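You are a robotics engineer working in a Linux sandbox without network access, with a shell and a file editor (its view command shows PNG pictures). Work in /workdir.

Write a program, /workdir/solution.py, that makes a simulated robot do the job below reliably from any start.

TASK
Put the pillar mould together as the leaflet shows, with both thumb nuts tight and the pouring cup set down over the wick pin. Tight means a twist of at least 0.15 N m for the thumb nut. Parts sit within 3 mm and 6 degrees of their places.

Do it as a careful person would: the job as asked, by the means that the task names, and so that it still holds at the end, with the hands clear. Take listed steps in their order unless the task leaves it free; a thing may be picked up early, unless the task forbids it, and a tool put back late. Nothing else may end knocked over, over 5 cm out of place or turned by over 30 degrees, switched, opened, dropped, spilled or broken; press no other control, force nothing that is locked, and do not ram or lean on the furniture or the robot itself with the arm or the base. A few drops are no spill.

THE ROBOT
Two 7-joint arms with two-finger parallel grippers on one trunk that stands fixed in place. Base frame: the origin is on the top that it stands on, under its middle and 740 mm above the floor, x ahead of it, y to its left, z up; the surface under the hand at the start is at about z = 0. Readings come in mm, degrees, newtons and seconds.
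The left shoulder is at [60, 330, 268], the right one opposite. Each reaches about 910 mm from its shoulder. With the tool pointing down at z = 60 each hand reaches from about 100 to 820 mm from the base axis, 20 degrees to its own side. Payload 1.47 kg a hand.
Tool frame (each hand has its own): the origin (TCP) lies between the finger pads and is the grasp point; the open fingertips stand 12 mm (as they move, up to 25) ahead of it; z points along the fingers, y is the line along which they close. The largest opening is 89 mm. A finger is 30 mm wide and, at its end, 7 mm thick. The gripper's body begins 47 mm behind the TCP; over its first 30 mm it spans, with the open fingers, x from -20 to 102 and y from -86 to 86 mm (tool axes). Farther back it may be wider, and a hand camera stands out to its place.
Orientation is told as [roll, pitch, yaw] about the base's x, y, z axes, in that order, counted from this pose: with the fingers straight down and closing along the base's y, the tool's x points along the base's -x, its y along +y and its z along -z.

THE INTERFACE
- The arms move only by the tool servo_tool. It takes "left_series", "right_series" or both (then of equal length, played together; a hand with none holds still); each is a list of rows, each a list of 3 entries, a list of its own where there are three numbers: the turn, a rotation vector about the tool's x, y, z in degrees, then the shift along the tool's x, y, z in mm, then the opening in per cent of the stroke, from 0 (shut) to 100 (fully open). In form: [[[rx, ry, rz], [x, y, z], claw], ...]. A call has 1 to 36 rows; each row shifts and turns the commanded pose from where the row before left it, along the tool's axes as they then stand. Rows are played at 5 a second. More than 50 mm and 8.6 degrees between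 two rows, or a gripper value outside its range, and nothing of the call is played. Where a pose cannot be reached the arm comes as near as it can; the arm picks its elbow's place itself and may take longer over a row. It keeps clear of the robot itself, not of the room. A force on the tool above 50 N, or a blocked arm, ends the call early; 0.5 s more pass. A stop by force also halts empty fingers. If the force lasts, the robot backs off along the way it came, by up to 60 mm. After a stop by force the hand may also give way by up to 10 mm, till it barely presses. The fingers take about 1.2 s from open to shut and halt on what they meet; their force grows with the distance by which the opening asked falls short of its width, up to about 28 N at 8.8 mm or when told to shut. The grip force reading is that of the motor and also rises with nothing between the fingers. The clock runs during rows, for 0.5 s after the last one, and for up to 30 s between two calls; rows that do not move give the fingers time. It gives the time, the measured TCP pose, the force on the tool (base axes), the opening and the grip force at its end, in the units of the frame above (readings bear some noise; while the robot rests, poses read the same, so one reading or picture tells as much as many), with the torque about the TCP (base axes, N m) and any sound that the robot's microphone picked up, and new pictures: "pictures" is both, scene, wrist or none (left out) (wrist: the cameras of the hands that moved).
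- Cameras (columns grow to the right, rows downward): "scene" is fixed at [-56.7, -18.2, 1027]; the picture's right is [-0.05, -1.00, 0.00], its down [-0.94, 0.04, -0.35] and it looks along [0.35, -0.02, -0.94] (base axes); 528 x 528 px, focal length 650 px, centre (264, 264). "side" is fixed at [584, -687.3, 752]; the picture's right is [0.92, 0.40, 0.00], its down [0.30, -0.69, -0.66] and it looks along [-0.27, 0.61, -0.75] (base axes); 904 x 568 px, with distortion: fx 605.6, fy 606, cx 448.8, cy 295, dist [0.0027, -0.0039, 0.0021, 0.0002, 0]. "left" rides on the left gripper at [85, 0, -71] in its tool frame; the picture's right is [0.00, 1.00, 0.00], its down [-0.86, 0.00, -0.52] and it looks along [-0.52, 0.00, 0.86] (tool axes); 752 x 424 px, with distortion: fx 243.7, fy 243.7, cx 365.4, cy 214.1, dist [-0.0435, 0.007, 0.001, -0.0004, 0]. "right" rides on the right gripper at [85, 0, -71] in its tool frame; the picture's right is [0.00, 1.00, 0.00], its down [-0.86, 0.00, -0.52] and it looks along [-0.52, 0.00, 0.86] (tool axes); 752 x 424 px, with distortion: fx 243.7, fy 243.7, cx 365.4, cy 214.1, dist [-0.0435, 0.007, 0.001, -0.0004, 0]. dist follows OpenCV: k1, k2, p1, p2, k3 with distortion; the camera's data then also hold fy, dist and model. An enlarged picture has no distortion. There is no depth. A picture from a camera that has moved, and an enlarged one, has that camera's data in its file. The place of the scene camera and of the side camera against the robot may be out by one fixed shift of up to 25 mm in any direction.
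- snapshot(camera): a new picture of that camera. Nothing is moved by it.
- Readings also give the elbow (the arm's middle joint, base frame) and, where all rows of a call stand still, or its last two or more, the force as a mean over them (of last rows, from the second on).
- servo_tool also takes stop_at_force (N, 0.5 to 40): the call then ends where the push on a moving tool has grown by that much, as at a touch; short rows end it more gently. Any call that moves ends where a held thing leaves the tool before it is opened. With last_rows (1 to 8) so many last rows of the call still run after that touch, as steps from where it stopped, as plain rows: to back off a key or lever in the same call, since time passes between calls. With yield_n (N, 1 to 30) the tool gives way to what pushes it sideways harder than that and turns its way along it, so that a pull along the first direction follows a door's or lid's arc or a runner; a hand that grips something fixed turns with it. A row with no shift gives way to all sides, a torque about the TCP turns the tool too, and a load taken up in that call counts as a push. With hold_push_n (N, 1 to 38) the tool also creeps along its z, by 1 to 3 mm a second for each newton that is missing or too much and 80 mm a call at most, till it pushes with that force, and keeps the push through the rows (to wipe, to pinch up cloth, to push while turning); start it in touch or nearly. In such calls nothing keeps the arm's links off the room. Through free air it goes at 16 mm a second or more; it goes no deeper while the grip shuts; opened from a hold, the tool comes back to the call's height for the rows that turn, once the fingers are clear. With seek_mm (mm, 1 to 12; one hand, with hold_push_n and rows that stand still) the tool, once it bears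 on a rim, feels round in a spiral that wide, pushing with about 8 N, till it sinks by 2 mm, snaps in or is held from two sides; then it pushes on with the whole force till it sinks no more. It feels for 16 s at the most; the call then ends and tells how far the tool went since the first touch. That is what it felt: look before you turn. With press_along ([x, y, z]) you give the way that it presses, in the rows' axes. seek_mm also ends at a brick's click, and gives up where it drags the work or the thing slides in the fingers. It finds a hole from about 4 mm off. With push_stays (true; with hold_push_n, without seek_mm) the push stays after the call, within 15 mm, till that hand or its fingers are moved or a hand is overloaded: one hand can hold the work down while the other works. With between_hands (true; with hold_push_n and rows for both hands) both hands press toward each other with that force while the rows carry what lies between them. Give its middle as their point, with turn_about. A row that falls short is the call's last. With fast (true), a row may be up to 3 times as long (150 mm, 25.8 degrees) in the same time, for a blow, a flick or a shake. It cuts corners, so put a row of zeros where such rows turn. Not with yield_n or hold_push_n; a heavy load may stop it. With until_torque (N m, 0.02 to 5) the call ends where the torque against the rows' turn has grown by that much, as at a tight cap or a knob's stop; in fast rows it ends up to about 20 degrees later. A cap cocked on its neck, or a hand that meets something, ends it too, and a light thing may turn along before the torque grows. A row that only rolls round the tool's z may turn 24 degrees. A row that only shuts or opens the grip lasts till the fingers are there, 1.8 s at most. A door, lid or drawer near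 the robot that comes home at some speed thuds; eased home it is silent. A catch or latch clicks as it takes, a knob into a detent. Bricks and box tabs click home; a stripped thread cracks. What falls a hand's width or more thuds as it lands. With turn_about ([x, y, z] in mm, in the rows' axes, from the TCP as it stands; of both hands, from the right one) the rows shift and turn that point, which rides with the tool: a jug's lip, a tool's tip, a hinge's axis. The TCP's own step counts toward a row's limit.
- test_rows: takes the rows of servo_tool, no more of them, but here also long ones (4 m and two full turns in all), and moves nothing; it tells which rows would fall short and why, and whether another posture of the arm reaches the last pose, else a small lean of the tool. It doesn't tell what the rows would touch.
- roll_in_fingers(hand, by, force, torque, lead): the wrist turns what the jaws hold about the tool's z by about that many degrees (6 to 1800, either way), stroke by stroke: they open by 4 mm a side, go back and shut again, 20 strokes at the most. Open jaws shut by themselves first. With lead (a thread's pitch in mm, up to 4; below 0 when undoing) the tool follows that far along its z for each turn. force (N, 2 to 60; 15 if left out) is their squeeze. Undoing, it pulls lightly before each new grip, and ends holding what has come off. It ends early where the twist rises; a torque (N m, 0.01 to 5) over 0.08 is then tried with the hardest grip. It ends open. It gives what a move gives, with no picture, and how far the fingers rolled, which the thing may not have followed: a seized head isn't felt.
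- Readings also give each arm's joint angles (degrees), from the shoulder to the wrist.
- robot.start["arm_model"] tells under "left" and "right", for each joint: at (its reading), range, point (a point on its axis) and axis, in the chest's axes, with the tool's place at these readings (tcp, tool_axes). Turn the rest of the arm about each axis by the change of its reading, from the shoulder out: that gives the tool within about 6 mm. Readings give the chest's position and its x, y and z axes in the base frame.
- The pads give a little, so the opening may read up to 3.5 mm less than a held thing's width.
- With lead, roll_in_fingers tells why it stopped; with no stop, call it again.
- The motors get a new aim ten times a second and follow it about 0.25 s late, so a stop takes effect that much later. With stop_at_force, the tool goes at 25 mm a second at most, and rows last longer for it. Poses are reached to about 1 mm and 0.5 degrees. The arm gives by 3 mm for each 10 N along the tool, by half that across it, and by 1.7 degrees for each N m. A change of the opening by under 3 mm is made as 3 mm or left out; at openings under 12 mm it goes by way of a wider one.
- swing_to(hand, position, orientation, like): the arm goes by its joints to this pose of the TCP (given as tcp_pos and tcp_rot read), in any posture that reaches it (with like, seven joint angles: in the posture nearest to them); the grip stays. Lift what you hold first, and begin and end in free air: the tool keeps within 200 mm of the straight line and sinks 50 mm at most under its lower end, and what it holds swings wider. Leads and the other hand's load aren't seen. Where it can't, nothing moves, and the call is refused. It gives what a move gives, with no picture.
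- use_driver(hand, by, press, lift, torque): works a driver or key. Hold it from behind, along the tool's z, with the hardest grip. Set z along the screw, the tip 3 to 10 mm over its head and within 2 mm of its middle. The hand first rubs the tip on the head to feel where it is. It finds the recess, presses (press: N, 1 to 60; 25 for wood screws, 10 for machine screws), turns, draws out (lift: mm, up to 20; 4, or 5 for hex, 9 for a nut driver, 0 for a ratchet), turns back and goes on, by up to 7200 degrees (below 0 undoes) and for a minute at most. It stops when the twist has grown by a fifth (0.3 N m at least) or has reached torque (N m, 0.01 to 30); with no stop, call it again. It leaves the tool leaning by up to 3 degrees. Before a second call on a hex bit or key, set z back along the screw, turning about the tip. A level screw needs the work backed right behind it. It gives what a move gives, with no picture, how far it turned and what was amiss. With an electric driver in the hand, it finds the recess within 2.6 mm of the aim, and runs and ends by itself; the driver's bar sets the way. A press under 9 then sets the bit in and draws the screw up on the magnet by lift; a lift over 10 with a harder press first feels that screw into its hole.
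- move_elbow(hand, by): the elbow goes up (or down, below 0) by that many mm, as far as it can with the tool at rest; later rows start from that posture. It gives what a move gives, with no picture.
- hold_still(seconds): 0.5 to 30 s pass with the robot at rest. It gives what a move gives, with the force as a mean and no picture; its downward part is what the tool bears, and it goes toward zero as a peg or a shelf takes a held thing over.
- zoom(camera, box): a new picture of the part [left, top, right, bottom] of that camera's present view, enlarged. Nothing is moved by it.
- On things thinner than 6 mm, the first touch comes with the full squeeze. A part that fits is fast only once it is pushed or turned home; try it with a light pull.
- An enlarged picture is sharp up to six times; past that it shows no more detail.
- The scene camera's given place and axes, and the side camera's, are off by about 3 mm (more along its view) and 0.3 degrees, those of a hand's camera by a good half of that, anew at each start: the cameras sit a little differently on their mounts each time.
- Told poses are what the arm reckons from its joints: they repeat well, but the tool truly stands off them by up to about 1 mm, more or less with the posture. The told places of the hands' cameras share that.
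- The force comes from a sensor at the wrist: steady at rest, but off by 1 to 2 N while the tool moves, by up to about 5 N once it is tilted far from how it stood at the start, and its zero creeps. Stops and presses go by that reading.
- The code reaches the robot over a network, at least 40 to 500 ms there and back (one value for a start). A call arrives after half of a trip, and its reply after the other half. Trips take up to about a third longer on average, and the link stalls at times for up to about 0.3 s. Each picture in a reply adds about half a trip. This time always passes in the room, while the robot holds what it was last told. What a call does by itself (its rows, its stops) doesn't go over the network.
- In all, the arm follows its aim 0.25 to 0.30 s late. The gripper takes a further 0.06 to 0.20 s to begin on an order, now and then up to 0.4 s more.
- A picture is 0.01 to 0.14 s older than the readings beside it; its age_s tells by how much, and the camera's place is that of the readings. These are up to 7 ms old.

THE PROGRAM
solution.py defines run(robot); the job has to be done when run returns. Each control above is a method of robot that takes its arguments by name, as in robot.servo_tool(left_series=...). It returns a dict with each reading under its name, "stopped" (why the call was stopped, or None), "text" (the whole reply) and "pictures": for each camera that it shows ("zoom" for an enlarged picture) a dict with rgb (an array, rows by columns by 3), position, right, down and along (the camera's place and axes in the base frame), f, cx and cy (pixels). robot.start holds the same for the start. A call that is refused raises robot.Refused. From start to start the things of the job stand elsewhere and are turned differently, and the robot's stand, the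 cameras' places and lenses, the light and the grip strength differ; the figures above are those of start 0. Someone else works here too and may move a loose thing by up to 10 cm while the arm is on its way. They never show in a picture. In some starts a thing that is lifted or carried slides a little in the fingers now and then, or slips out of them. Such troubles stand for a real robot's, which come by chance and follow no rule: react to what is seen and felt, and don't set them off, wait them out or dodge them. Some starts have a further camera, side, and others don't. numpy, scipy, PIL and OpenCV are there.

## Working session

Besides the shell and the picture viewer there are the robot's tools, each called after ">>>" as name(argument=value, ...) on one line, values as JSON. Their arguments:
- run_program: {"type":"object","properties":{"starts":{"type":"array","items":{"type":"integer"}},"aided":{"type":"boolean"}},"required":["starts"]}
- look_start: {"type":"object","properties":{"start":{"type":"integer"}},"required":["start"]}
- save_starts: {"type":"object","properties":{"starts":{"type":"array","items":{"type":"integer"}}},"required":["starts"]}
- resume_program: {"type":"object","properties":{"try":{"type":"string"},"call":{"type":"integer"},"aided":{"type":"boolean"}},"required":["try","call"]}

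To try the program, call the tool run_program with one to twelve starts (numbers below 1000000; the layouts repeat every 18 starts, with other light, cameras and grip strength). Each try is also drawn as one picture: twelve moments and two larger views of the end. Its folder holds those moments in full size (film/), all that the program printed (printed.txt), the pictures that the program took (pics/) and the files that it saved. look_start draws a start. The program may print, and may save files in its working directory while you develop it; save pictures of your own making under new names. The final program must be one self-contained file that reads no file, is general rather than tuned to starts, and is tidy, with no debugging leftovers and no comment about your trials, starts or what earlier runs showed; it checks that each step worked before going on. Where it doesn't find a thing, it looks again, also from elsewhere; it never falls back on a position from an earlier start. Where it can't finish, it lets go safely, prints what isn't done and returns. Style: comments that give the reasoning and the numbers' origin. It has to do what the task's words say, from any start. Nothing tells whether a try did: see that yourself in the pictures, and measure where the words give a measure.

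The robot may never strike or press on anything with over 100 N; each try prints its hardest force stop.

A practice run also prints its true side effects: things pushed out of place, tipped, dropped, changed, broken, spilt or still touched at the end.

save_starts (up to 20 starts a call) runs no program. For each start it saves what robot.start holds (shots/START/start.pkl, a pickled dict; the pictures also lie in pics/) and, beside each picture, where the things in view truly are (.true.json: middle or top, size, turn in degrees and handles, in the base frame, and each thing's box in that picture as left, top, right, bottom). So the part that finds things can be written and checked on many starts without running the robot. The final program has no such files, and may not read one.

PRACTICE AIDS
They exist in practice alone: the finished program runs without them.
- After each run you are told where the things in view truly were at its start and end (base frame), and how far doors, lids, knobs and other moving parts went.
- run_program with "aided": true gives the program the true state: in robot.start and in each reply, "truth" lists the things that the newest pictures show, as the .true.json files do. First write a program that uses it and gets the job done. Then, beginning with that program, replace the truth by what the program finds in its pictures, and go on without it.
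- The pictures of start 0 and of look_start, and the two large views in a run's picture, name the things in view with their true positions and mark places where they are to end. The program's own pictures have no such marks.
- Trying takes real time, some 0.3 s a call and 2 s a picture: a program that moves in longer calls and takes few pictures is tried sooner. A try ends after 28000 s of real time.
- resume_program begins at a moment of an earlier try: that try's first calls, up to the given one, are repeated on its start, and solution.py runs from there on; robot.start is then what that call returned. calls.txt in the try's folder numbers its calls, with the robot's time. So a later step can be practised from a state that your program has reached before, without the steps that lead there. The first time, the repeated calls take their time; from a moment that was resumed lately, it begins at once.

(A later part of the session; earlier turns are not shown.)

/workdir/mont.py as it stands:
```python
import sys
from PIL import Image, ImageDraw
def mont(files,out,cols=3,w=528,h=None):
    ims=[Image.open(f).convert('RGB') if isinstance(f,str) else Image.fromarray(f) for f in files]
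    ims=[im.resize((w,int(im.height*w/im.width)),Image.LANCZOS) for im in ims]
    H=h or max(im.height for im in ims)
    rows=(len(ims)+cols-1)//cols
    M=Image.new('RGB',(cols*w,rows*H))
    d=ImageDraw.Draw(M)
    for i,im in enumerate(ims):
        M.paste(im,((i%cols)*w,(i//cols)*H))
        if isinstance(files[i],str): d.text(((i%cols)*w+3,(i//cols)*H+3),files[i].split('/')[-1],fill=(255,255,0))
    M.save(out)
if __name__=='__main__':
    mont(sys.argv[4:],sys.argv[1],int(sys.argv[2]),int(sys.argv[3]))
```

```bash
cd /workdir && cat src/40_motion.py src/60_rig.py
```

```text
# ----------------------------------------------------------------------------------------
# Arms and hands
# ----------------------------------------------------------------------------------------

class Arm:
    """An arm's kinematics, from the model that the robot gives of it."""

    # A wall may stand 200 mm beside a shoulder (y = 330); the elbow's housing is 115 mm thick.
    ELBOW_SPREAD = 400.0
    JOINT_MARGIN = 8.0

    def __init__(self, model, chest):
        self.at, self.range = np.array(model["at"]), np.array(model["range"])
        self.points = apply(chest, model["point"])
        self.axes = unit(np.array(model["axis"]) @ chest[:3, :3].T)
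        self.tool = chest @ from_axes(model["tcp"], *model["tool_axes"])
        self.shoulder = self.points[0]

    def forward(self, joints):
        """The tool's pose, and a point on each joint's axis and that axis."""
        pose, points, axes = np.eye(4), [], []
        for point, axis, angle in zip(self.points, self.axes, joints - self.at):
            points.append(pose[:3, :3] @ point + pose[:3, 3])
            axes.append(pose[:3, :3] @ axis)
            step = turn(axis, angle)
            step[:3, 3] = point - step[:3, :3] @ point
            pose = pose @ step
        return pose @ self.tool, np.array(points), np.array(axes)

    def solve(self, tool, seed, fixed=()):
        """The joints that reach the pose with the least change from seed, as rows do; or None."""
        joints, lever = np.array(seed, float), 300.0  # mm that count as much as one radian
        for _ in range(25):
            pose, points, axes = self.forward(joints)
            twist = cv2.Rodrigues(tool[:3, :3] @ pose[:3, :3].T)[0].ravel()
            error = np.r_[place(tool) - place(pose), lever * twist]
            if np.linalg.norm(error) < 0.5:
                return joints
            jacobian = np.r_[np.cross(axes, place(pose) - points).T, lever * axes.T]
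            jacobian[:, list(fixed)] = 0
            step = np.degrees(jacobian.T @ np.linalg.solve(jacobian @ jacobian.T + 100 * np.eye(6),
                                                           error))
            joints += step * min(1, 30 / abs(step).max())
        return None

    def follow(self, joints, goal):
        """The joints after a straight move to goal; None if the arm may not go that way."""
        for tool in straight(self.forward(joints)[0], goal, 40, 15):
            joints = self.solve(tool, joints)
            if joints is None or not self.allows(joints):
                return None
        return joints

    def slack(self, joints):
        """Degrees left to the nearest joint's end."""
        return np.minimum(joints - self.range[:, 0], self.range[:, 1] - joints).min()

    def allows(self, joints):
        spheres = self.spheres(joints)
        # The forearm's corner is 30 mm slimmer than the elbow.
        spread = max(abs(spheres[3, 1]), abs(spheres[4, 1]) - 30)
        return self.slack(joints) > self.JOINT_MARGIN and spread < self.ELBOW_SPREAD

    def spheres(self, joints):
        """The links as rows of (x, y, z, radius): shoulder to elbow (3), corner (4) to flange."""
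        tool, points, axes = self.forward(joints)
        corner = points[4] + axes[4] * ((points[3] - points[4]) @ axes[4])
        centres = np.vstack([np.linspace(points[0], points[3], 4), np.linspace(corner, points[4], 5),
                             apply(tool, [(0, 0, -330), (0, 0, -250)])])
        return np.c_[centres, [100, 85, 85, 100, 75, 60, 60, 70, 75, 55, 55]]

    def postures(self, tool):
        """Postures for a pose: with the elbow straight up first, then swung to the sides."""
        flange = apply(tool, (0, 0, -260)) - self.shoulder
        if np.linalg.norm(flange) > 720:  # upper arm 298, forearm 351, wrist 76
            return
        bearing = heading(flange) * np.sign(self.axes[0, 2])
        upright = tool[2, 2] < -0.95
        for swivel in (0, 15, -15, 35, -35):
            for wrist in [(0, 60)] if upright else [(0, 60), (80, 60), (-80, 60), (0, -40)]:
                joints = self.solve(tool, [bearing, -10, swivel, 120, *wrist, 0], fixed=[2])
                if joints is not None:
                    joints[[0, 4, 6]] = wrap(joints[[0, 4, 6]])
                    if self.allows(joints):
                        yield joints


def straight(start, goal, step, angle):
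    """Poses along the straight line to goal, at most step mm and angle degrees apart."""
    way, twist = place(goal) - place(start), rotation_vector(inverse(start) @ goal)
    count = max(1, math.ceil(max(np.linalg.norm(way) / step, np.linalg.norm(twist) / angle)))
    return [shift(way * k / count) @ start @ turn(twist, k / count) for k in range(1, count + 1)]


class Hand:
    """One arm with its gripper and camera: its newest readings and its simple moves."""

    def __init__(self, robot, name):
        start = robot.start
        self.robot, self.name, self.side = robot, name, 1 if name == "left" else -1
        self.arm = Arm(start["arm_model"][name],
                       from_axes(start["chest position"], *start["chest axes"]))
        self.load = None       # what it holds: a Load
        self.read(start)
        self.aim = self.pose   # the commanded pose, from which rows count
        self.claw = 100.0
        self.shunned = []      # poses at which it has failed
        self.camera = Camera(name)
        self.lens = View(start["pictures"][name], self.camera)
        self.mount = inverse(self.pose) @ self.lens.told

    def own(self, x, y, z, yaw):
        """A pose with the fingers down, given for the left hand and mirrored for the right."""
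        return pointing_down((x, y * self.side, z), yaw * self.side)

    def read(self, reply):
        def reading(key):
            return np.array(reply[f"{self.name}_{key}"], float)

        roll, pitch, yaw = reading("tcp_rot")
        self.pose = (shift(reading("tcp_pos")) @ turn(Z, yaw) @ turn(Y, pitch) @ turn(X, roll)
                     @ FINGERS_DOWN)
        self.joints, self.width = reading("joint angles"), float(reading("width"))
        self.force = reading("ft_force")
        self.stopped, self.rested = reply["stopped"], False
        if self.load and self.width < self.load.width - 2.5:
            name, self.load, self.aim = self.load.shape.name, None, self.pose
            raise Setback(f"the {name} has slipped out of the fingers")
        return reply

    def series(self, poses):
        steps = [inverse(a) @ b for a, b in zip([self.aim, *poses], poses)]
        rows = [[rotation_vector(step).tolist(), place(step).tolist(), self.claw] for step in steps]
        return {f"{self.name}_series": rows}

    def play(self, poses, **options):
        """Go through the poses; False if the touch that was asked for ended the move early."""
        for first in range(0, len(poses), 36):
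            batch = poses[first:first + 36]
            reply = self.read(self.robot.servo_tool(**self.series(batch), **options))
            fell_short = "out of reach" in reply["text"]
            self.aim = self.pose if self.stopped or fell_short else batch[-1]
            if fell_short:
                self.shunned.append(poses[-1])
                raise OutOfReach(f"the {self.name} arm fell short of a pose")
            if self.stopped and "as much as was asked" in self.stopped:
                return False
            if self.stopped:
                raise Setback(f"the {self.name} hand was stopped: {self.stopped}")
        return True

    def shuns(self, tool):
        """Whether the hand has failed at about that pose, or straight above or below it."""
        return any(alike(tool, at_height(pose, tool[2, 3]), 15, 15) for pose in self.shunned)

    def reaches(self, goal):
        """Ask the robot whether a straight move to goal is open to this arm."""
        reply = self.robot.test_rows(**self.series(straight(self.aim, goal, 35, 7)))
        return "every row is in reach" in reply["text"]

    def move(self, goal):
        """A straight move through free air."""
        for _ in range(3):
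            self.play(straight(self.aim, goal, 35, 7))
            if alike(self.pose, goal, 2.2, 1.3):  # what friction in the joints may leave
                return
            self.aim = self.pose  # a push or a roll has moved the commanded pose

    def feel(self, goal, force, step=5.0):
        """A straight, slow move that ends at a touch; True if it got all the way."""
        return self.play(straight(self.aim, goal, step, 3), stop_at_force=force)

    def home_in(self, goal, point, force):
        """Come down the last few mm to goal so that point (tool frame) is right over its place.

        Friction leaves the joints up to 1 mm short, so each step adds what the one before
        left undone. Returns that correction, for going on downward; None after a touch.
        """
        bias, target = np.eye(4), apply(goal, point)
        for height in (6, 4, 2, 0):
            if not self.feel(bias @ shift(0, 0, height) @ goal, force):
                return None
            miss = 0.8 * (target - apply(self.pose, point))
            twist = 0.8 * rotation_vector(goal @ inverse(self.pose))[2]
            bias = shift(*miss[:2], 0) @ about(target, turn(Z, twist)) @ bias
        return bias

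    def swing(self, goal, joints):
        """Go to the posture by the joints; False if the robot finds no way there."""
        yaw, pitch, roll = Rotation.from_matrix((goal @ FINGERS_DOWN)[:3, :3]).as_euler("ZYX", True)
        try:
            self.read(self.robot.swing_to(hand=self.name, position=place(goal).tolist(),
                                          orientation=[roll, pitch, yaw], like=joints.tolist()))
        except self.robot.Refused:
            return False
        self.aim = self.pose if self.stopped else goal
        if self.stopped:
            raise Setback(f"the {self.name} arm was stopped: {self.stopped}")
        return True

    def set_opening(self, width):
        self.claw = min(100.0, 100 * width / STROKE)
        self.play([self.aim])

    def roll(self, by, torque):
        """Screw down what stands between the fingers; True once it takes that torque."""
        self.read(self.robot.roll_in_fingers(hand=self.name, by=by, torque=torque,
                                             lead=THREAD_PITCH))
        self.aim, self.claw = self.pose, 100 * self.width / STROKE
        return "rose to the torque" in str(self.stopped)

    def rest(self, seconds=0.5):
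        """The arm creeps on by some tenths of a millimetre after a call; wait that out."""
        if not self.rested:
            self.read(self.robot.hold_still(seconds=seconds))
            self.rested = True

    def view(self, picture):
        """Pictures and TCP readings disagree by about 1 mm; rows go by the readings."""
        tool = told_pose(picture) @ inverse(self.mount)  # its axes have more digits
        tool[:3, 3] = place(self.pose)
        return View({**picture, "position": place(tool @ self.mount)}, self.camera, tool,
                    self.width, self.lens.gain)

    def look_around(self):
        self.rest()
        return self.view(self.robot.snapshot(camera=self.name)["pictures"][self.name])

    def look_at(self, points, margin):
        """An enlarged picture of the points, with margin mm around them."""
        self.rest()
        self.lens.told = self.pose @ self.mount
        return self.view(enlarge(self.robot, self.lens, points, margin))
# ----------------------------------------------------------------------------------------
# Long moves
# ----------------------------------------------------------------------------------------

# Poses for the left hand (x, y, z, yaw); the right hand's are their mirror images.
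PARKING = (440, 400, 400, 180)
# The cameras look toward the robot, then toward each other, then away from the robot.
LOOKOUTS = [(400, 220, 330, 180), (430, 260, 300, 270), (360, 200, 300, 45)]


class Rig:
    """Both hands and the bench before them. One hand works while the other is parked."""

    def __init__(self, robot):
        self.hands = [Hand(robot, "right"), Hand(robot, "left")]
        for hand, other in zip(self.hands, self.hands[::-1]):
            hand.other = other
            hand.parked = next(hand.arm.postures(hand.own(*PARKING)))
        self.bench = Bench(self.hands)

    @staticmethod
    def above(hand, tool):
        return raised(tool, hand.load and hand.load.at(tool))

    def rise(self, hand):
        if not alike(self.above(hand, hand.aim), hand.aim, 5, 1):
            hand.move(self.above(hand, hand.aim))

    def swing_over(self, hand, tool):
        """Go to the travelling height above tool, in a posture that leads straight down to it."""
        planner, top = Planner(self.bench), self.above(hand, tool)
        self.rise(hand)
        joints, _ = planner.way_down(hand, top, tool, hand.other.joints)
        try:
            if joints is None:
                raise OutOfReach(f"the {hand.name} arm has no posture for a pose")
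            if abs(joints - hand.joints).max() < 4:
                hand.move(top)
            elif not self.swing_clear_of_things(planner, hand, top, joints):
                raise OutOfReach(f"the {hand.name} arm finds no way to a pose")
            if not alike(top, tool, 30, 1) and not hand.reaches(tool):
                raise OutOfReach(f"the {hand.name} arm cannot come down there")
        except OutOfReach:
            hand.shunned.append(tool)
            raise

    @staticmethod
    def swing_clear_of_things(planner, hand, goal, joints):
        """Swing straight to the posture if that way is open, else through a pose high up."""
        if planner.swing_clear(hand, hand.joints, joints) and hand.swing(goal, joints):
            return True
        vias = [(via, posture) for via in (hand.own(*LOOKOUTS[0]), hand.own(*PARKING))
                for posture in hand.arm.postures(via)]
        vias.sort(key=lambda via: -planner.swing_clear(hand, hand.joints, via[1])
                  - planner.swing_clear(hand, via[1], joints))
        return any(hand.swing(*via) and hand.swing(goal, joints) for via in vias[:3])

    def travel(self, hand, goal):
        if not alike(hand.aim, goal, 0.1, 0.1):
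            self.swing_over(hand, goal)
        if not alike(hand.aim, goal, 0.1, 0.1):
            hand.move(goal)

    def park(self, hand):
        self.travel(hand, hand.own(*PARKING))

    def viewpoints(self, hand, point):
        """Poses from which the hand sees the point from all round, in the order of its wrist.

        It stands right over the point, or farther out where the arm cannot fold that much.
        """
        planner, found = Planner(self.bench), []
        outward = unit((point - hand.arm.shoulder) * (1, 1, 0))
        for distance in (0, 50, 100, -60):
            for yaw in range(0, 360, 20):
                tool = pointing_down((*(point + distance * outward)[:2], 195), yaw)
                joints, _ = planner.way_down(hand, tool, tool, hand.other.parked)
                # The camera looks back past the fingers, toward the tool's -x.
                if (joints is not None and distance * outward @ tool[:3, 0] > -20
                        and gripper_gap(tool, STROKE, planner.cloud) > 10):
                    found.append((joints[6], tool))
            if len(found) > 5:
                break
        return [tool for _, tool in sorted(found, key=lambda item: item[0])]

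    def look_across(self, hand, part, tool):
        """A close view of the part from well aside of tool's: the two give height and tilt."""
        for pose in sorted(self.viewpoints(hand, part.middle), key=lambda pose: abs(
                angle_between(pose[:3, 0], tool[:3, 0] - tool[:3, 2]) - 75)):
            try:
                self.travel(hand, pose)
                break
            except OutOfReach:
                continue
        return hand.look_at(part.corners, 15)
```

```bash
cd /workdir && cat src/50_bench.py
```

```text
# ----------------------------------------------------------------------------------------
# Grasps
# ----------------------------------------------------------------------------------------

MOST_LEAN = 65.0     # of the fingers, from straight down, when they take or leave a part
PICK_PLAY = 18.0     # how much wider than a part the fingers open to take it
RELEASE_PLAY = 9.0   # and to leave it: the studs leave no more room


class Grasp:
    """A way to hold a shape. pose is the tool's in the part's frame; tip is where the shut
    fingers end. Of two grasps that both work, the one with less cost is taken."""

    def __init__(self, tip, closing, approach, width, cost=0.0):
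        self.pose = from_axes(tip - tip_reach(width) * approach,
                              np.cross(closing, approach), closing, approach)
        self.width, self.cost = width, cost


class Load:
    """A part that the tool has just shut on. pose is the part's in the tool's frame."""

    def __init__(self, part, grasp, tool, width):
        self.shape, self.grasp, self.width, self.origin = part.shape, grasp, width, part.pose
        # The pads centre and square the part; along their faces it stays as it was met.
        error = inverse(part.pose @ grasp.pose) @ tool
        self.pose = inverse(grasp.pose @ shift(place(error) * (1, 0, 1))
                            @ turn(Y, rotation_vector(error)[1]))

    def at(self, tool):
        return Part(self.shape, tool @ self.pose)

    def squash(self):
        """The halves are rubber: in the grip they narrow to the fingers' opening."""
        narrowing = np.diag([1, self.width / self.grasp.width if self.shape is HALF else 1, 1, 1])
        return self.grasp.pose @ narrowing @ inverse(self.grasp.pose)


def around(step):
    return [turn(Z, angle) for angle in range(0, 360, step)]


def grasps_from_above(shape):
    """The grasps with which an upright part can be put into the mould."""
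    if shape is HALF:
        # By the narrow end, set back so that the 30 mm pads miss the other half.
        return [Grasp((0, 17, 58), s * X, -Z, 50) for s in (1, -1)]
    if shape is COLLAR:
        # Off its middle, since the palm comes down as far as the wick pin's top.
        return [Grasp((x, 0, z), s * Y, -Z, 56, cost) for x in (31, -31) for s in (1, -1)
                for z, cost in ((-4, 0), (1, 2))]
    if shape is PLATE:
        return [Grasp((0, 0, 1), s * Y, -Z, 46) for s in (1, -1)]
    height, width = {NUT: (2.5, 25.4), CUP: (11, 46), PIN: (PIN_LENGTH - 34, 4)}[shape]
    return [Grasp((0, 0, height), spin[:3, 1], -Z, width) for spin in around(30)]


def grasps_from_any_side(part):
    """Grasps for standing a part up or fetching it out of a tight place."""
    shape = part.shape
    if shape is HALF:  # where the pads close on it, the closing direction, the width
        holds = [((0, 11, 62), X, 50), ((0, 11, 20), X, 56),
                 ((17, 11, 60), Y, 22), ((-17, 11, 60), Y, 22)]
    elif shape.is_round:
        height, width = {NUT: (9.5, 25.4), CUP: (22, 46), PIN: (PIN_LENGTH - 18, 4)}[shape]
        level = unit(np.cross(part.pose[2, :3], Z))  # across the axis, parallel to the table
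        on_end = abs(part.axis[2]) > 0.98
        holds = [((0, 0, height), closing, width)
                 for closing in ([spin[:3, 0] for spin in around(30)[:6]] if on_end else [level])]
    else:
        holds = [((x, 0, 4), Y, shape.high[1] * 2) for x in (0, 30, -30, 55, -55)]
    # How far the fingertips go past that point, the firmest hold first.
    depths = {HALF: (16, 9, 4, -1), NUT: (7, 4, 1.5), CUP: (14, 8), PIN: (15, 5, 1.2)}
    grasps = []
    for point, closing, width in holds:
        if abs(part.pose[2, :3] @ closing) < 0.5:  # the fingers come down on both sides
            for angle, s in itertools.product(range(0, 360, 15), (1, -1)):
                approach = turn(closing, angle)[:3, :3] @ -Z
                lean = angle_between(part.pose[:3, :3] @ approach, -Z)
                grasps += [Grasp(point + depth * approach, s * closing, approach, width,
                                 cost=rank + (lean / 40) ** 2)
                           for rank, depth in enumerate(depths.get(shape, (3,)))
                           if lean < MOST_LEAN]
    return [grasp for grasp in grasps if gripper_gap(grasp.pose, grasp.width + 2, shape.skin) > 0]


# ----------------------------------------------------------------------------------------
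# What stands on the bench, and how the arms keep clear of it
# ----------------------------------------------------------------------------------------

TRAVEL_HEIGHT = 168.0  # the wick pin ends at 140, and a swing sags a little


def box_corners(boxes):
    return np.array([corner for box in boxes for corner in itertools.product(*box.T)])


def lowest_point(tool, width=0.0):
    return apply(tool, box_corners(gripper_boxes(width)))[:, 2].min()


def headroom(tool, held):
    """How far the hand and the part that it holds, if any, are above the travelling height."""
    return min(lowest_point(tool), held.corners[:, 2].min() if held else math.inf) - TRAVEL_HEIGHT


def raised(tool, held=None):
    """The pose above tool in which hand and part pass over everything on the board."""
    return shift(0, 0, max(0, -headroom(tool, held))) @ tool


def gripper_gap(tool, width, cloud):
    """The distance from the gripper to the nearest of the points, up to 25 mm."""
    boxes = gripper_boxes(width)
    local = apply(inverse(tool), cloud)
    local = local[np.all((local > boxes[:, 0].min(0) - 25) & (local < boxes[:, 1].max(0) + 25), 1)]
    outside = np.maximum(boxes[:, 0] - local[:, None], local[:, None] - boxes[:, 1]).clip(0)
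    return math.sqrt(np.square(outside).sum(2).min(initial=25 ** 2))


def post(xy, radius, low, high):
    return np.vstack([ring(radius, z)[::4, :3] + (*xy, 0) for z in np.arange(low, high, 10)])


class Bench:
    """The mould base with what stands around it, the loose parts and the fitted ones.

    The base's frame has x along the board and y away from the robot. site is that frame as
    it was at first, with the base in the middle of the board and the leaflet behind it.
    """

    def __init__(self, hands):
        self.base = self.site = None
        self.props = []   # the pin's stand and the bars under the flat parts
        self.loose = []
        self.fitted = {}  # step: its seat, in the base's frame
        # The robot refuses to bring a gripper nearer than 85 mm to the axis of its own
        # column, or to that of the other column and the shoulder on it.
        self.columns = {hand: np.vstack([post(hand.arm.shoulder[:2], 85, 0, 200),
                                         post(hand.other.arm.shoulder[:2], 87, 0, 340)])
                        for hand in hands}
        # The scene camera's pole stands on the origin, with a foot and a bracket.
        self.pole = np.vstack([post((0, 0), 55, 0, 60), post((40, 0), 35, 55, 110),
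                               post((-10, 0), 35, 60, 700)])

    def set_base(self, base):
        self.base = Part(BASE, base.pose @ turn(Z, 0 if base.pose[0, 1] > 0 else 180))
        if self.site is None:
            self.site = self.base.pose

    def local(self, xy):
        return apply(inverse(self.site), (xy[0], xy[1], 0))[:2]

    def support(self, xy):
        """The height of the top under xy: the board is 800 by 320."""
        along, across = self.local(xy)
        return BOARD_TOP if abs(along) < 400 and -150 < across < 170 else 0.0

    def may_hold_a_part(self, xy):
        """Leaves out the leaflet, the walls and the floor, which bear the parts' colours too."""
        along, across = self.local(xy)
        return xy[0] > 20 and abs(along) < 600 and across < (200 if abs(along) < 230 else 350)

    def in_mould(self, step):
        return Part(step.shape, self.base.pose @ self.fitted[step])

    def tops_of_mould(self):
        """The heights at which a part that falls on the mould may come to lie."""
        return {BOARD_TOP + BASE_TOP, *(round(self.in_mould(step).corners[:, 2].max())
                                        for step in self.fitted if not step.shape.is_round)}

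    def parts(self, without=None):
        """Everything on the bench but one part or one step's part."""
        if self.base is None:
            return []
        fitted = [self.in_mould(step) for step in self.fitted if step is not without]
        return [part for part in (self.base, *self.props, *self.loose, *fitted)
                if part is not without]

    def furniture(self):
        if self.base is None:
            return self.pole
        # The leaflet leans back from 185 mm behind the base to a height of 265.
        leaflet = [(x, 185 + 195 * t, 265 * t - BOARD_TOP)
                   for x in range(-240, 241, 15) for t in np.linspace(0, 1, 25)]
        return np.vstack([self.pole, apply(self.site, leaflet)])

    def cloud(self, without=None):
        """Points on everything that a gripper must not meet."""
        return np.vstack([self.furniture(), *(part.skin[::2] for part in self.parts(without))])

    def floor_gap(self, tool, width):
        corners = apply(tool, box_corners(gripper_boxes(width)))
        lowest = corners[np.argsort(corners[:, 2])[:24]]
        return min(corner[2] - self.support(corner) for corner in lowest)

    def free_spots(self, part):
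        """Places on the board with room around them to set the part down, the roomiest first."""
        grid = itertools.product(range(-345, 346, 30), range(-100, 121, 20), [0])
        spots = apply(self.site, list(grid))[:, :2]
        room = cKDTree(self.cloud(without=part)[:, :2]).query(spots)[0] - part.shape.radius
        merit = np.minimum(room, 70) - 0.1 * np.linalg.norm(spots - (380, 0), axis=1)
        chosen = []
        for index in np.argsort(-merit):
            if room[index] > 15 and all(math.dist(spots[index], spot) > 90 for spot in chosen):
                chosen.append(spots[index])
        return chosen[:6]


class Planner:
    """Judges poses and postures against the bench as it is now."""

    def __init__(self, bench, without=None):
        self.bench, self.cloud = bench, bench.cloud(without)
        self.tree = cKDTree(self.cloud)
        self.known = {}

    def links_clear(self, hand, joints, other_joints):
        spheres = hand.arm.spheres(joints)[2:]
        others = hand.other.arm.spheres(other_joints)
        gaps = np.linalg.norm(spheres[:, None, :3] - others[:, :3], axis=2) - others[:, 3]
        room = np.minimum.reduce([gaps.min(1), self.tree.query(spheres[:, :3])[0],
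                                  spheres[:, 2] - BOARD_TOP])
        return np.all(room > spheres[:, 3])

    def way_down(self, hand, top, tool, other_joints):
        """A posture at top from which the arm can come straight to tool, and the one there."""
        if hand.shuns(tool) or any(gripper_gap(pose, STROKE, self.bench.columns[hand]) == 0
                                   for pose in straight(top, tool, 50, 90) + [top]):
            return None, None
        for joints in hand.arm.postures(top):
            low = hand.arm.follow(joints, tool)
            if low is not None and all(self.links_clear(hand, q, other_joints)
                                       for q in (joints, low)):
                return joints, low
        return None, None

    def swing_clear(self, hand, start, end):
        """Whether hand and load stay in free air while the joints go evenly from start to end."""
        for joints in np.linspace(start, end, 12)[1:]:
            tool = hand.arm.forward(joints)[0]
            if not (abs(hand.arm.spheres(joints)[3, 1]) < Arm.ELBOW_SPREAD + 10
                    and headroom(tool, hand.load and hand.load.at(tool)) > -22
                    and gripper_gap(tool, hand.width, self.cloud) > 5
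                    and self.links_clear(hand, joints, hand.other.joints)):
                return False
        return True

    def room(self, tool, width, play):
        """The least gap around the gripper while it shuts on width from play mm wider."""
        if self.bench.floor_gap(tool, width) < 0.3:
            return 0.0
        return min(gripper_gap(tool, opening, self.cloud) for opening in (width, width + play))

    def cost(self, hand, part, grasp, play):
        """How awkward it is to take or leave the part where it is, with that grasp."""
        tool = part.pose @ grasp.pose
        key = (hand.name, grasp.width, play, *np.round(tool[:3].ravel(), 2))
            self.known[key] = math.inf
            gap = self.room(tool, grasp.width, play)
            if gap > 1.2:
                top, low = self.way_down(hand, raised(tool, part), tool, hand.other.parked)
                if top is not None:
                    slack = min(hand.arm.slack(top), hand.arm.slack(low))
                    radius = np.linalg.norm((place(tool) - hand.arm.shoulder)[:2])
                    self.known[key] = 12 / gap + 25 / slack + ((radius - 400) / 200) ** 2

    def fitting(self, hands, part, seats):
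        """The best (cost, hand, grasp, seat) that takes the part straight to one of the seats."""
        best = (math.inf, None, None, None)
        if part.tilt < 25:
            grasps = grasps_from_above(part.shape)
        else:  # the pin cannot stand by itself; the hand goes level to set it in
            grasps = grasps_from_any_side(part) if part.shape is PIN else []
        for hand, grasp in itertools.product(hands, grasps):
            taking = grasp.cost + self.cost(hand, part, grasp, PICK_PLAY)
            for seat in seats if taking < best[0] else []:
                seated = Part(part.shape, self.bench.base.pose @ seat)
                cost = taking + self.cost(hand, seated, grasp, RELEASE_PLAY)
                if cost < best[0]:
                    best = (cost, hand, grasp, seat)
        return best

    def staging(self, hands, part):
        """A (hand, grasp, pose) that sets the part down on a free spot of the board, or None.

        It is set upright if that can be done, else on its side, else as it is, and then so
        that a hand can go on from there.
        """
        spots = self.bench.free_spots(part)
        for tilts in [(0,), (90, -90), (180,)][:1 + (part.tilt > 25) + (part.tilt > 135)]:
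            best = (math.inf, None)
            for (awkwardness, grasp, rest), hand in itertools.product(turnings(part, tilts), hands):
                if awkwardness + 3 > best[0]:  # taking and leaving cost 3 at the very least
                    break
                taking = awkwardness + self.cost(hand, part, grasp, PICK_PLAY)
                if taking + 1.5 > best[0] or taking == math.inf:
                    continue
                if rest.tilt < 25:
                    onward = grasps_from_above(part.shape)[:4]
                else:
                    next_tilts = (90, -90) if rest.tilt > 135 else (0,)
                    onward = [way[1] for way in turnings(rest, next_tilts) if lowest_point(
                        rest.pose @ way[1].pose, way[1].width) > BOARD_TOP + 0.3][:4]
                for spot, spin in itertools.product(spots, around(45)):
                    goal = rest.moved(shift(spot, 0) @ spin)
                    cost = taking + self.cost(hand, goal, grasp, PICK_PLAY)
                    if cost < best[0] and any(self.cost(other, goal, way, PICK_PLAY) < 8
                                              for way in onward for other in hands):
                        best = (cost, (hand, grasp, goal.pose))
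            if best[1]:
                return best[1]
        return None


def turnings(part, tilts):
    """Ways to turn a part about the line between the pads to one of the tilts, easiest first.

    Each is (awkwardness, grasp, the part as it is let go over the origin at the board's height).
    """
    ways = []
    for grasp, tilt in itertools.product(grasps_from_any_side(part), tilts):
        rest = resting(part.shape, turn(grasp.pose[:3, 1], tilt), (0, 0), BOARD_TOP)
        tool = rest.pose @ grasp.pose
        lean = angle_between(tool[:3, 2], -Z)
        # A fingertip may meet the board first; the part then drops the last bit.
        drop = max(0, BOARD_TOP + 0.5 - lowest_point(tool, grasp.width))
        if lean < MOST_LEAN and drop < 3.5:
            ways.append((grasp.cost + (lean / 40) ** 2 + drop / 2, grasp,
                         rest.moved(shift(0, 0, drop))))
    return sorted(ways, key=lambda way: way[0])
```

```bash
cd /workdir && cat src/70_scout.py; ls src; cat build.sh; cat L; cat ed.py; cat vt.py; ls *.py
```

```text
# ----------------------------------------------------------------------------------------
# The leaflet's steps
# ----------------------------------------------------------------------------------------

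class Step:
    """One part of the leaflet. seats are its equally good poses in the base's frame; entry is
    how far above its seat it first meets the mould; push is the force that seats it."""

    def __init__(self, name, shape, seats, entry, push):
        self.name, self.shape, self.seats, self.entry, self.push = name, shape, seats, entry, push


def at_level(z, step, x=0.0):
    """Seats at z above the pocket's floor, turned in steps of so many degrees."""
    return [shift(x, 0, POCKET_FLOOR + z) @ spin for spin in around(step)]


HOLE_DEPTH = 15.0    # of the pin's hole, as felt with the pin
THREAD_LENGTH = 6.5  # a nut drops freely to this far above the plate, as counted in turns
# The pocket is 1.2 mm wider than both halves; they share that play.
HALF_SEATS = [seat @ shift(0, 0.25, 0) for seat in at_level(0, 180)]
# The collar lies on the halves' shoulders, the plate on their tops, the cup 7 deep in the plate.
STEPS = [
    Step("wick pin", PIN, at_level(-HOLE_DEPTH, 30), HOLE_DEPTH, 4),
    Step("first mould half", HALF, HALF_SEATS, 8, 8),
    Step("second mould half", HALF, HALF_SEATS, 8, 8),
    Step("clamp collar", COLLAR, at_level(40, 180), 40, 8),
    Step("top plate", PLATE, at_level(80, 180), 23, 8),
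    Step("first thumb nut", NUT, at_level(88 + THREAD_LENGTH, 30, STUD_SPAN), 8.5, 10),
    Step("second thumb nut", NUT, at_level(88 + THREAD_LENGTH, 30, -STUD_SPAN), 8.5, 10),
    Step("pouring cup", CUP, at_level(81, 30), 29, 4),
]


# ----------------------------------------------------------------------------------------
# Finding things
# ----------------------------------------------------------------------------------------

class Scout:
    """Keeps the picture of the bench up to date."""

    def __init__(self, rig):
        self.rig, self.bench, self.hands = rig, rig.bench, rig.hands

    def look_out(self, lookout):
        for hand in self.hands:
            self.rig.travel(hand, hand.own(*lookout))
            if hand.claw < 100:  # shut fingers stand in the middle of the picture
                hand.set_opening(STROKE)
        return {hand: hand.look_around() for hand in self.hands}

    @staticmethod
    def likely_places(model, views, area):
        """The best few (hand, guess) for a part that is known by its edges alone."""
        guesses = [(score, hand, guess) for hand, view in views.items()
                   for score, guess in poses_by_edges(model, view, area)]
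        for _, hand, guess in sorted(guesses, key=lambda item: -item[0])[:5]:
            yield hand, guess

    def find_base(self):
        """Make sure that the base is where it was, or else find it."""
        bench, model = self.bench, Part(BASE, shift(0, 0, BOARD_TOP))
        for lookout in LOOKOUTS:
            views = self.look_out(lookout)
            for hand, guess in itertools.chain(
                    [(hand, bench.base) for hand in views if bench.base],
                    self.likely_places(model, views, (160, -350, 600, 350))):
                stack = [Part(step.shape, guess.pose @ seat) for step, seat in bench.fitted.items()]
                base, share = fit(guess, [hand.look_at(guess.corners, 20)], RESTING, 8, stack)
                if share > 0.5:
                    bench.set_base(resting(BASE, turn(Z, heading(base.pose[:3, 0])), base.middle,
                                           BOARD_TOP))
                    return
        raise GiveUp("the mould base is not to be seen")

    def calibrate(self, hand):
        """Find how the camera sits on the hand, from three sides of the base, which stays put."""
        self.rig.park(hand.other)
        poses, views = self.rig.viewpoints(hand, self.bench.base.middle), []
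        if len(poses) < 3:
            raise GiveUp(f"the {hand.name} hand does not reach over the mould base")
        for share in (0.15, 0.5, 0.85):
            self.rig.travel(hand, poses[int(share * len(poses))])
            views.append(hand.look_at(self.bench.base.skin[::20], 8))
        base, share = fit(self.bench.base, views, LEVEL, 8, calibrate=hand.camera)
        if share < 0.6:
            hand.camera.fix = np.eye(4)
            raise Setback("the pictures of the base do not agree")
        self.bench.set_base(base)

    def sight_base(self, hand, *on_it):
        """Measure the base from where the hand is: it may have been shifted, and the arm's
        small errors vary with its posture."""
        bench = self.bench
        view = hand.look_at(bench.base.skin[::20], 8)
        held = [hand.load.at(view.tool)] if hand.load else []
        others = [*bench.parts(without=bench.base), *held, *on_it]
        base, share = fit(bench.base, [view], LEVEL, 3, others)
        if share < 0.8:
            base, share = max((base, share), fit(bench.base, [view], LEVEL, 12, others),
                              key=lambda result: result[1])
        if share < 0.5:
            raise Setback("the mould base is not where it was")
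        bench.set_base(base)
        return view

    def missing(self, shape):
        return (sum(step.shape is shape for step in STEPS)
                - sum(part.shape is shape for part in self.bench.parts()))

    def survey(self):
        """Find the loose parts, from one lookout after the other till none is missing."""
        known, self.bench.loose = self.bench.loose, []
        for lookout in LOOKOUTS:
            views = self.look_out(lookout)
            known = [part for part in known if not self.recognise(part, views)]
            self.find_stand(views)
            self.find_coloured(views)
            for shape in (PLATE, PIN):
                self.find_grey(shape, views)
            if not any(self.missing(step.shape) for step in STEPS):
                return

    def recognise(self, part, views):
        """Whether the part is seen to lie as it did; it is then noted."""
        for hand in sorted(views, key=lambda hand: math.dist(views[hand].eye, part.middle)):
            if self.missing(part.shape):
                found, share = refit(part, [hand.look_at(part.corners, 10)], 4, self.bench.parts())
                if share > (0.6 if part.shape is PIN else 0.75):
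                    self.note(found)
                    return True
        return False

    def note(self, part):
        """Add a part to the loose ones, unless that place is taken by a known one."""
        bench = self.bench
        if not self.missing(part.shape) or any(
                other.shape.contains(apply(inverse(other.pose), part.skin)).mean() > 0.3
                or other.shape is part.shape and math.dist(other.middle, part.middle) < 10
                for other in bench.parts()):
            return
        bench.loose.append(part)
        if part.shape in (COLLAR, PLATE) and not bench.fitted:  # these are laid out on two bars
            for x in (42, -42):
                bar = Part(BAR, at_height(levelled(part).pose @ shift(x, 0, 0), BOARD_TOP))
                if all(math.dist(bar.middle, prop.middle) > 10 for prop in bench.props):
                    bench.props.append(bar)

    def search_area(self):
        x, y = place(self.bench.site)[:2]
        return 60, y - 480, x + 240, y + 480

    def find_stand(self, views):
        """Find the wick pin's stand, and the pin in it, 3 mm above the board."""
        bench = self.bench
        if not self.missing(PIN):
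            return
        model = Part(STAND, shift(0, 0, BOARD_TOP))
        for hand, guess in self.likely_places(model, views, self.search_area()):
            stand, share = fit(guess, [hand.look_at(guess.corners, 20)], LEVEL, 6)
            if share > 0.6:
                bench.props = [stand, *(prop for prop in bench.props if prop.shape is not STAND)]
                if self.recognise(Part(PIN, stand.pose @ shift(0, 0, 3)), views):
                    return

    def find_coloured(self, views):
        bench = self.bench
        for shapes, z in (([HALF], 40), ([COLLAR], 20), ([NUT, CUP], 20)):
            tried = []
            while any(map(self.missing, shapes)):
                spots = [(math.dist(point, view.eye), hand, point) for hand, view in views.items()
                         for point, area in blobs(view, shapes[0].colour, z, bench.parts())
                         if area > 100 and bench.may_hold_a_part(point)
                         and all(h is not hand or math.dist(point, p) > 10 for h, p in tried)]
                if not spots:
                    break
                _, hand, point = min(spots, key=lambda spot: spot[0])
                tried.append((hand, point))
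                self.make_out(shapes, hand.look_at(point, shapes[-1].radius + 25), point)

    def make_out(self, shapes, view, point):
        """Note the part that shows at point; it may also lie nearer, on top of the mould."""
        bench, results = self.bench, []
        places = [(point, bench.support)]
        for top in bench.tops_of_mould():
            nearer = view.on_level(view.project(point), top + point[2] - BOARD_TOP)[0]
            if np.all(abs(apply(inverse(bench.base.pose), nearer)[:2]) < BASE.high[:2] + 15):
                places.append((nearer, lambda xy, top=top: top))
        for shape, (spot, support) in itertools.product(shapes, places):
            results.append(pose_by_colour(shape, [view], spot[:2], support, bench.parts()))
        part, score = max(results, key=lambda result: result[1])
        if score > 0.62:
            self.note(part)

    def find_grey(self, shape, views):
        """Plate and pin are as grey as the board, so they are known by their edges alone."""
        if not self.missing(shape):
            return
        model = resting(shape, shape.rests[-1], (0, 0), BOARD_TOP + 4 * (shape is PLATE))
        for hand, guess in self.likely_places(model, views, self.search_area()):
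            if self.missing(shape):
                part, share = fit(guess, [hand.look_at(guess.corners, 20)], (10, 10, 6, 2, 2, 10),
                                  6, self.bench.parts())
                if share > 0.6:
                    self.note(part)

    def confirm(self, part, views, reach):
        """Refine a loose part's pose from close views."""
        others = self.bench.parts(without=part)
        found, share = refit(part, views, reach, others)
        # From afar these look much the same when turned over.
        for axis in {HALF: (X, Y, Z), NUT: (Y,), CUP: (Y,)}.get(part.shape, ()):
            if share < 0.9:
                turned = Part(part.shape, found.pose @ about(part.shape.middle, turn(axis, 180)))
                turned, turned_share = refit(turned, views, 4, others)
                if turned_share > share + 0.05:
                    found, share = turned, turned_share
        if share < 0.6:
            self.bench.loose.remove(part)
            raise Setback(f"the {part.shape.name} is not where it was")
        part.pose = found.pose

    def sight_load(self, hand):
        """Measure how the load sits in the fingers now: it may have slid or pivoted."""
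        load = hand.load
        skin = load.at(hand.pose).skin[::10]
        view = hand.look_at([skin, skin - 15 * Z], 8)
        pads, held = view.tool @ shift(0, 0, 15), view.tool @ load.pose @ load.squash()
        # A long thin pin looks the same at any depth, so it gets less leeway.
        spread = (0.3, 1, 0.3, 0.5, 0.1, 0.1) if load.shape is PIN else (3, 1, 3, 0.5, 5, 0.5)
        guesses = [(held, 1)] + [
            (shift(-drop * Z) @ pads @ turn(Y, angle) @ inverse(pads) @ held, 4)
            for angle in (0, 10, -10, 22, -22) for drop in (0, 6, 12, 18, 25)]
        best, best_share = None, 0.45
        for guess, reach in guesses:
            part, share = fit(Part(load.shape, guess), [view], spread, reach, self.bench.parts(),
                              frame=pads)
            if share > best_share + 0.03:
                best, best_share = part, share
            if share > 0.78:
                break
        if best is None:
            raise Setback(f"the {load.shape.name} is not in the fingers as it should be")
        load.pose = inverse(view.tool) @ best.pose @ inverse(load.squash())

    def inspect(self, hand, step, seat):
        """Check that the step's part is on that seat, and keep account of it.

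        The limits leave a third of the task's 3 mm and 6 degrees to the pictures' error.
        """
        bench = self.bench
        bench.fitted.pop(step, None)
        self.sight_base(hand, Part(step.shape, bench.base.pose @ seat))
        guess, others = Part(step.shape, bench.base.pose @ seat), bench.parts()
        views = [hand.look_at(guess.corners, 10)]
        for attempt in range(3):
            if attempt == 1:
                views.append(self.rig.look_across(hand, guess, hand.pose))
            if attempt == 2:
                part, share = fit(guess, views, FREE, 12, others)
            elif step.shape is PIN:
                part, share = refit(guess, views, 3, others)
            else:
                part, share = fit(guess, views, (2, 2, 2, 2, 2, 2), 3, others)
            if step.shape is NUT:  # it may sit anywhere on its thread
                top = step.seats[0][2, 3]
                seat = at_height(seat, np.clip(part.pose[2, 3] - BOARD_TOP,
                                               top - THREAD_LENGTH, top))
            nominal = Part(step.shape, bench.base.pose @ seat)
            error = rotation_vector(inverse(nominal.pose) @ part.pose)[:3 - step.shape.is_round]
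            if (share > 0.6 and math.dist(part.middle, nominal.middle) < 2
                    and np.linalg.norm(error) < 4):
                bench.fitted[step] = seat
                return True
        if share > 0.6:
            self.note(part)
        return False
10_head.py
20_shapes.py
30_vision.py
40_motion.py
50_bench.py
60_rig.py
70_scout.py
80_job.py
#!/bin/bash
cd /workdir
python3 - "$@" <<'PY'
import glob,sys
text="\n\n\n".join(open(f).read().strip("\n") for f in sorted(glob.glob("src/*.py")))+"\n"
for extra in sys.argv[1:]: text+=open(extra+".py").read()
open("solution.py","w").write(text); compile(text,"solution.py","exec"); print(len(text.splitlines()),"lines")
PY
#!/bin/bash
# L run_start [grep pattern] [cols] : compact log
r=${1%_*}; s=${1#*_}; [ "$r" = "$1" ] && s='*'
d=$(ls -d /workdir/runs/$(printf %03d $r)_start$s | head -1); shift
grep -vE "swing<|move<travel|set_opening<pick.*F\(-?0\.[0-9],-?0\.[0-9],-?0\.[0-9]\).*w(2[12]|6[3-9]|7[0-9]|4[23])" $d/log.txt | grep -E "${1:-.}" | cut -c1-${2:-200}
def sub(p,*pairs):
    p='/workdir/'+p; s=open(p).read()
    for a,b in zip(pairs[::2],pairs[1::2]):
        assert s.count(a)==1,(p,a,s.count(a))
        s=s.replace(a,b)
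    open(p,'w').write(s)
def between(p,a,b,new):
    """replace from the start of a up to (not including) b"""
    p='/workdir/'+p; s=open(p).read()
    assert s.count(a)==1,(p,a,s.count(a))
    i=s.index(a); j=len(s) if b is None else s.index(b,i+1)
    open(p,'w').write(s[:i]+new+s[j:])
"""offline tools: F=Fits(run); F.show([n..],out); F.views(n)"""
import sys,time,pickle,glob
exec(''.join(open(f).read()+'\n' for f in sorted(glob.glob('/workdir/src/[1-8]*.py'))))
import dev
from mont import mont
np.set_printoptions(precision=2,suppress=True,linewidth=200)
SH={s.name:s for s in (BASE,HALF,COLLAR,PLATE,NUT,CUP,PIN,STAND,BAR)}
def overlay(view,parts,others=()):
    im=np.clip(view.rgb,0,255).astype(np.uint8).copy()
    for part in parts:
        e=Edges(part,view,[o for o in (*others,*parts) if o is not part],0.7,False)
        if not len(e.local): continue
        for a,o in zip(view.project(apply(part.pose,e.local)),e.hits(part.pose)): cv2.circle(im,(int(a[0]*8),int(a[1]*8)),9,(0,255,0) if o else (255,0,0),-1,cv2.LINE_AA,3)
    return im
def desc(p): return f"{p.shape.name} mid {p.middle.round(2)} yaw {heading(p.pose[:3,0]):.2f} tilt {p.tilt:.2f} axis {p.axis.round(2)}"
def rundir(r):
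    r,_,s=str(r).partition('_'); return glob.glob(f'/workdir/runs/{int(r):03d}_start{s or chr(42)}')[0]
class Fits:
    def __init__(s,r):
        s.V,S=pickle.load(open(rundir(r)+'/fits.pkl','rb')); s.S={f['n']:f for f in S}
    def view(s,i,fix=None):
        pic,name,tool,width,gain,call=s.V[i]; pic=dict(pic); pic['rgb']=cv2.imdecode(pic['rgb'],1)
        c=Camera(name)
        if fix is not None: c.fix=fix
        return View(pic,c,tool,width,gain)
    def get(s,n):
        f=s.S[n]; sh=SH[f['shape']]
        return Part(sh,f['pose']),Part(sh,f['out']),[s.view(i,b) for i,a,b in f['views']],[Part(SH[a],p) for a,p in f['others']],f
    def show(s,ns,out='/workdir/v/f.png',cols=2,w=600,crop=True):
        ims=[]
        for n in ns:
            a,b,views,others,f=s.get(n)
            for v in views: ims.append(cropped(overlay(v,[b],others),v,b) if crop else overlay(v,[b],others))
        tile(ims,out,cols,w)
def cropped(im,v,p,m=25):
    px=v.project(p.skin); lo=np.clip(px.min(0)-m,0,v.size).astype(int); hi=np.clip(px.max(0)+m,0,v.size).astype(int)
    return im[lo[1]:hi[1],lo[0]:hi[0]] if (hi-lo).min()>10 else im
def tile(ims,out='/workdir/v/f.png',cols=3,h=420):
    ims=[cv2.resize(i,None,fx=min(h/i.shape[0],1.8*h/i.shape[1]),fy=min(h/i.shape[0],1.8*h/i.shape[1]),interpolation=cv2.INTER_AREA if i.shape[0]>h else cv2.INTER_CUBIC) for i in ims]
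    rows=[np.hstack([np.pad(i,((0,h+2-i.shape[0]),(0,3),(0,0))) for i in ims[k:k+cols]]) for k in range(0,len(ims),cols)]
    W=max(r.shape[1] for r in rows); cv2.imwrite(out,np.vstack([np.pad(r,((0,0),(0,W-r.shape[1]),(0,0))) for r in rows])[...,::-1])
if __name__=='__main__':
    Fits(sys.argv[1]).show([int(a) for a in sys.argv[2].split(',')],cols=int(sys.argv[3]) if len(sys.argv)>3 else 4,w=int(sys.argv[4]) if len(sys.argv)>4 else 420)
dbg.py
dev.py
e.py
ed.py
exp_base.py
k1.py
m1.py
m1f.py
m2.py
meas.py
mont.py
solution.py
t1.py
t2.py
t3.py
t4.py
t5.py
t6.py
t7.py
t8.py
t9.py
vt.py
xp1.py
```

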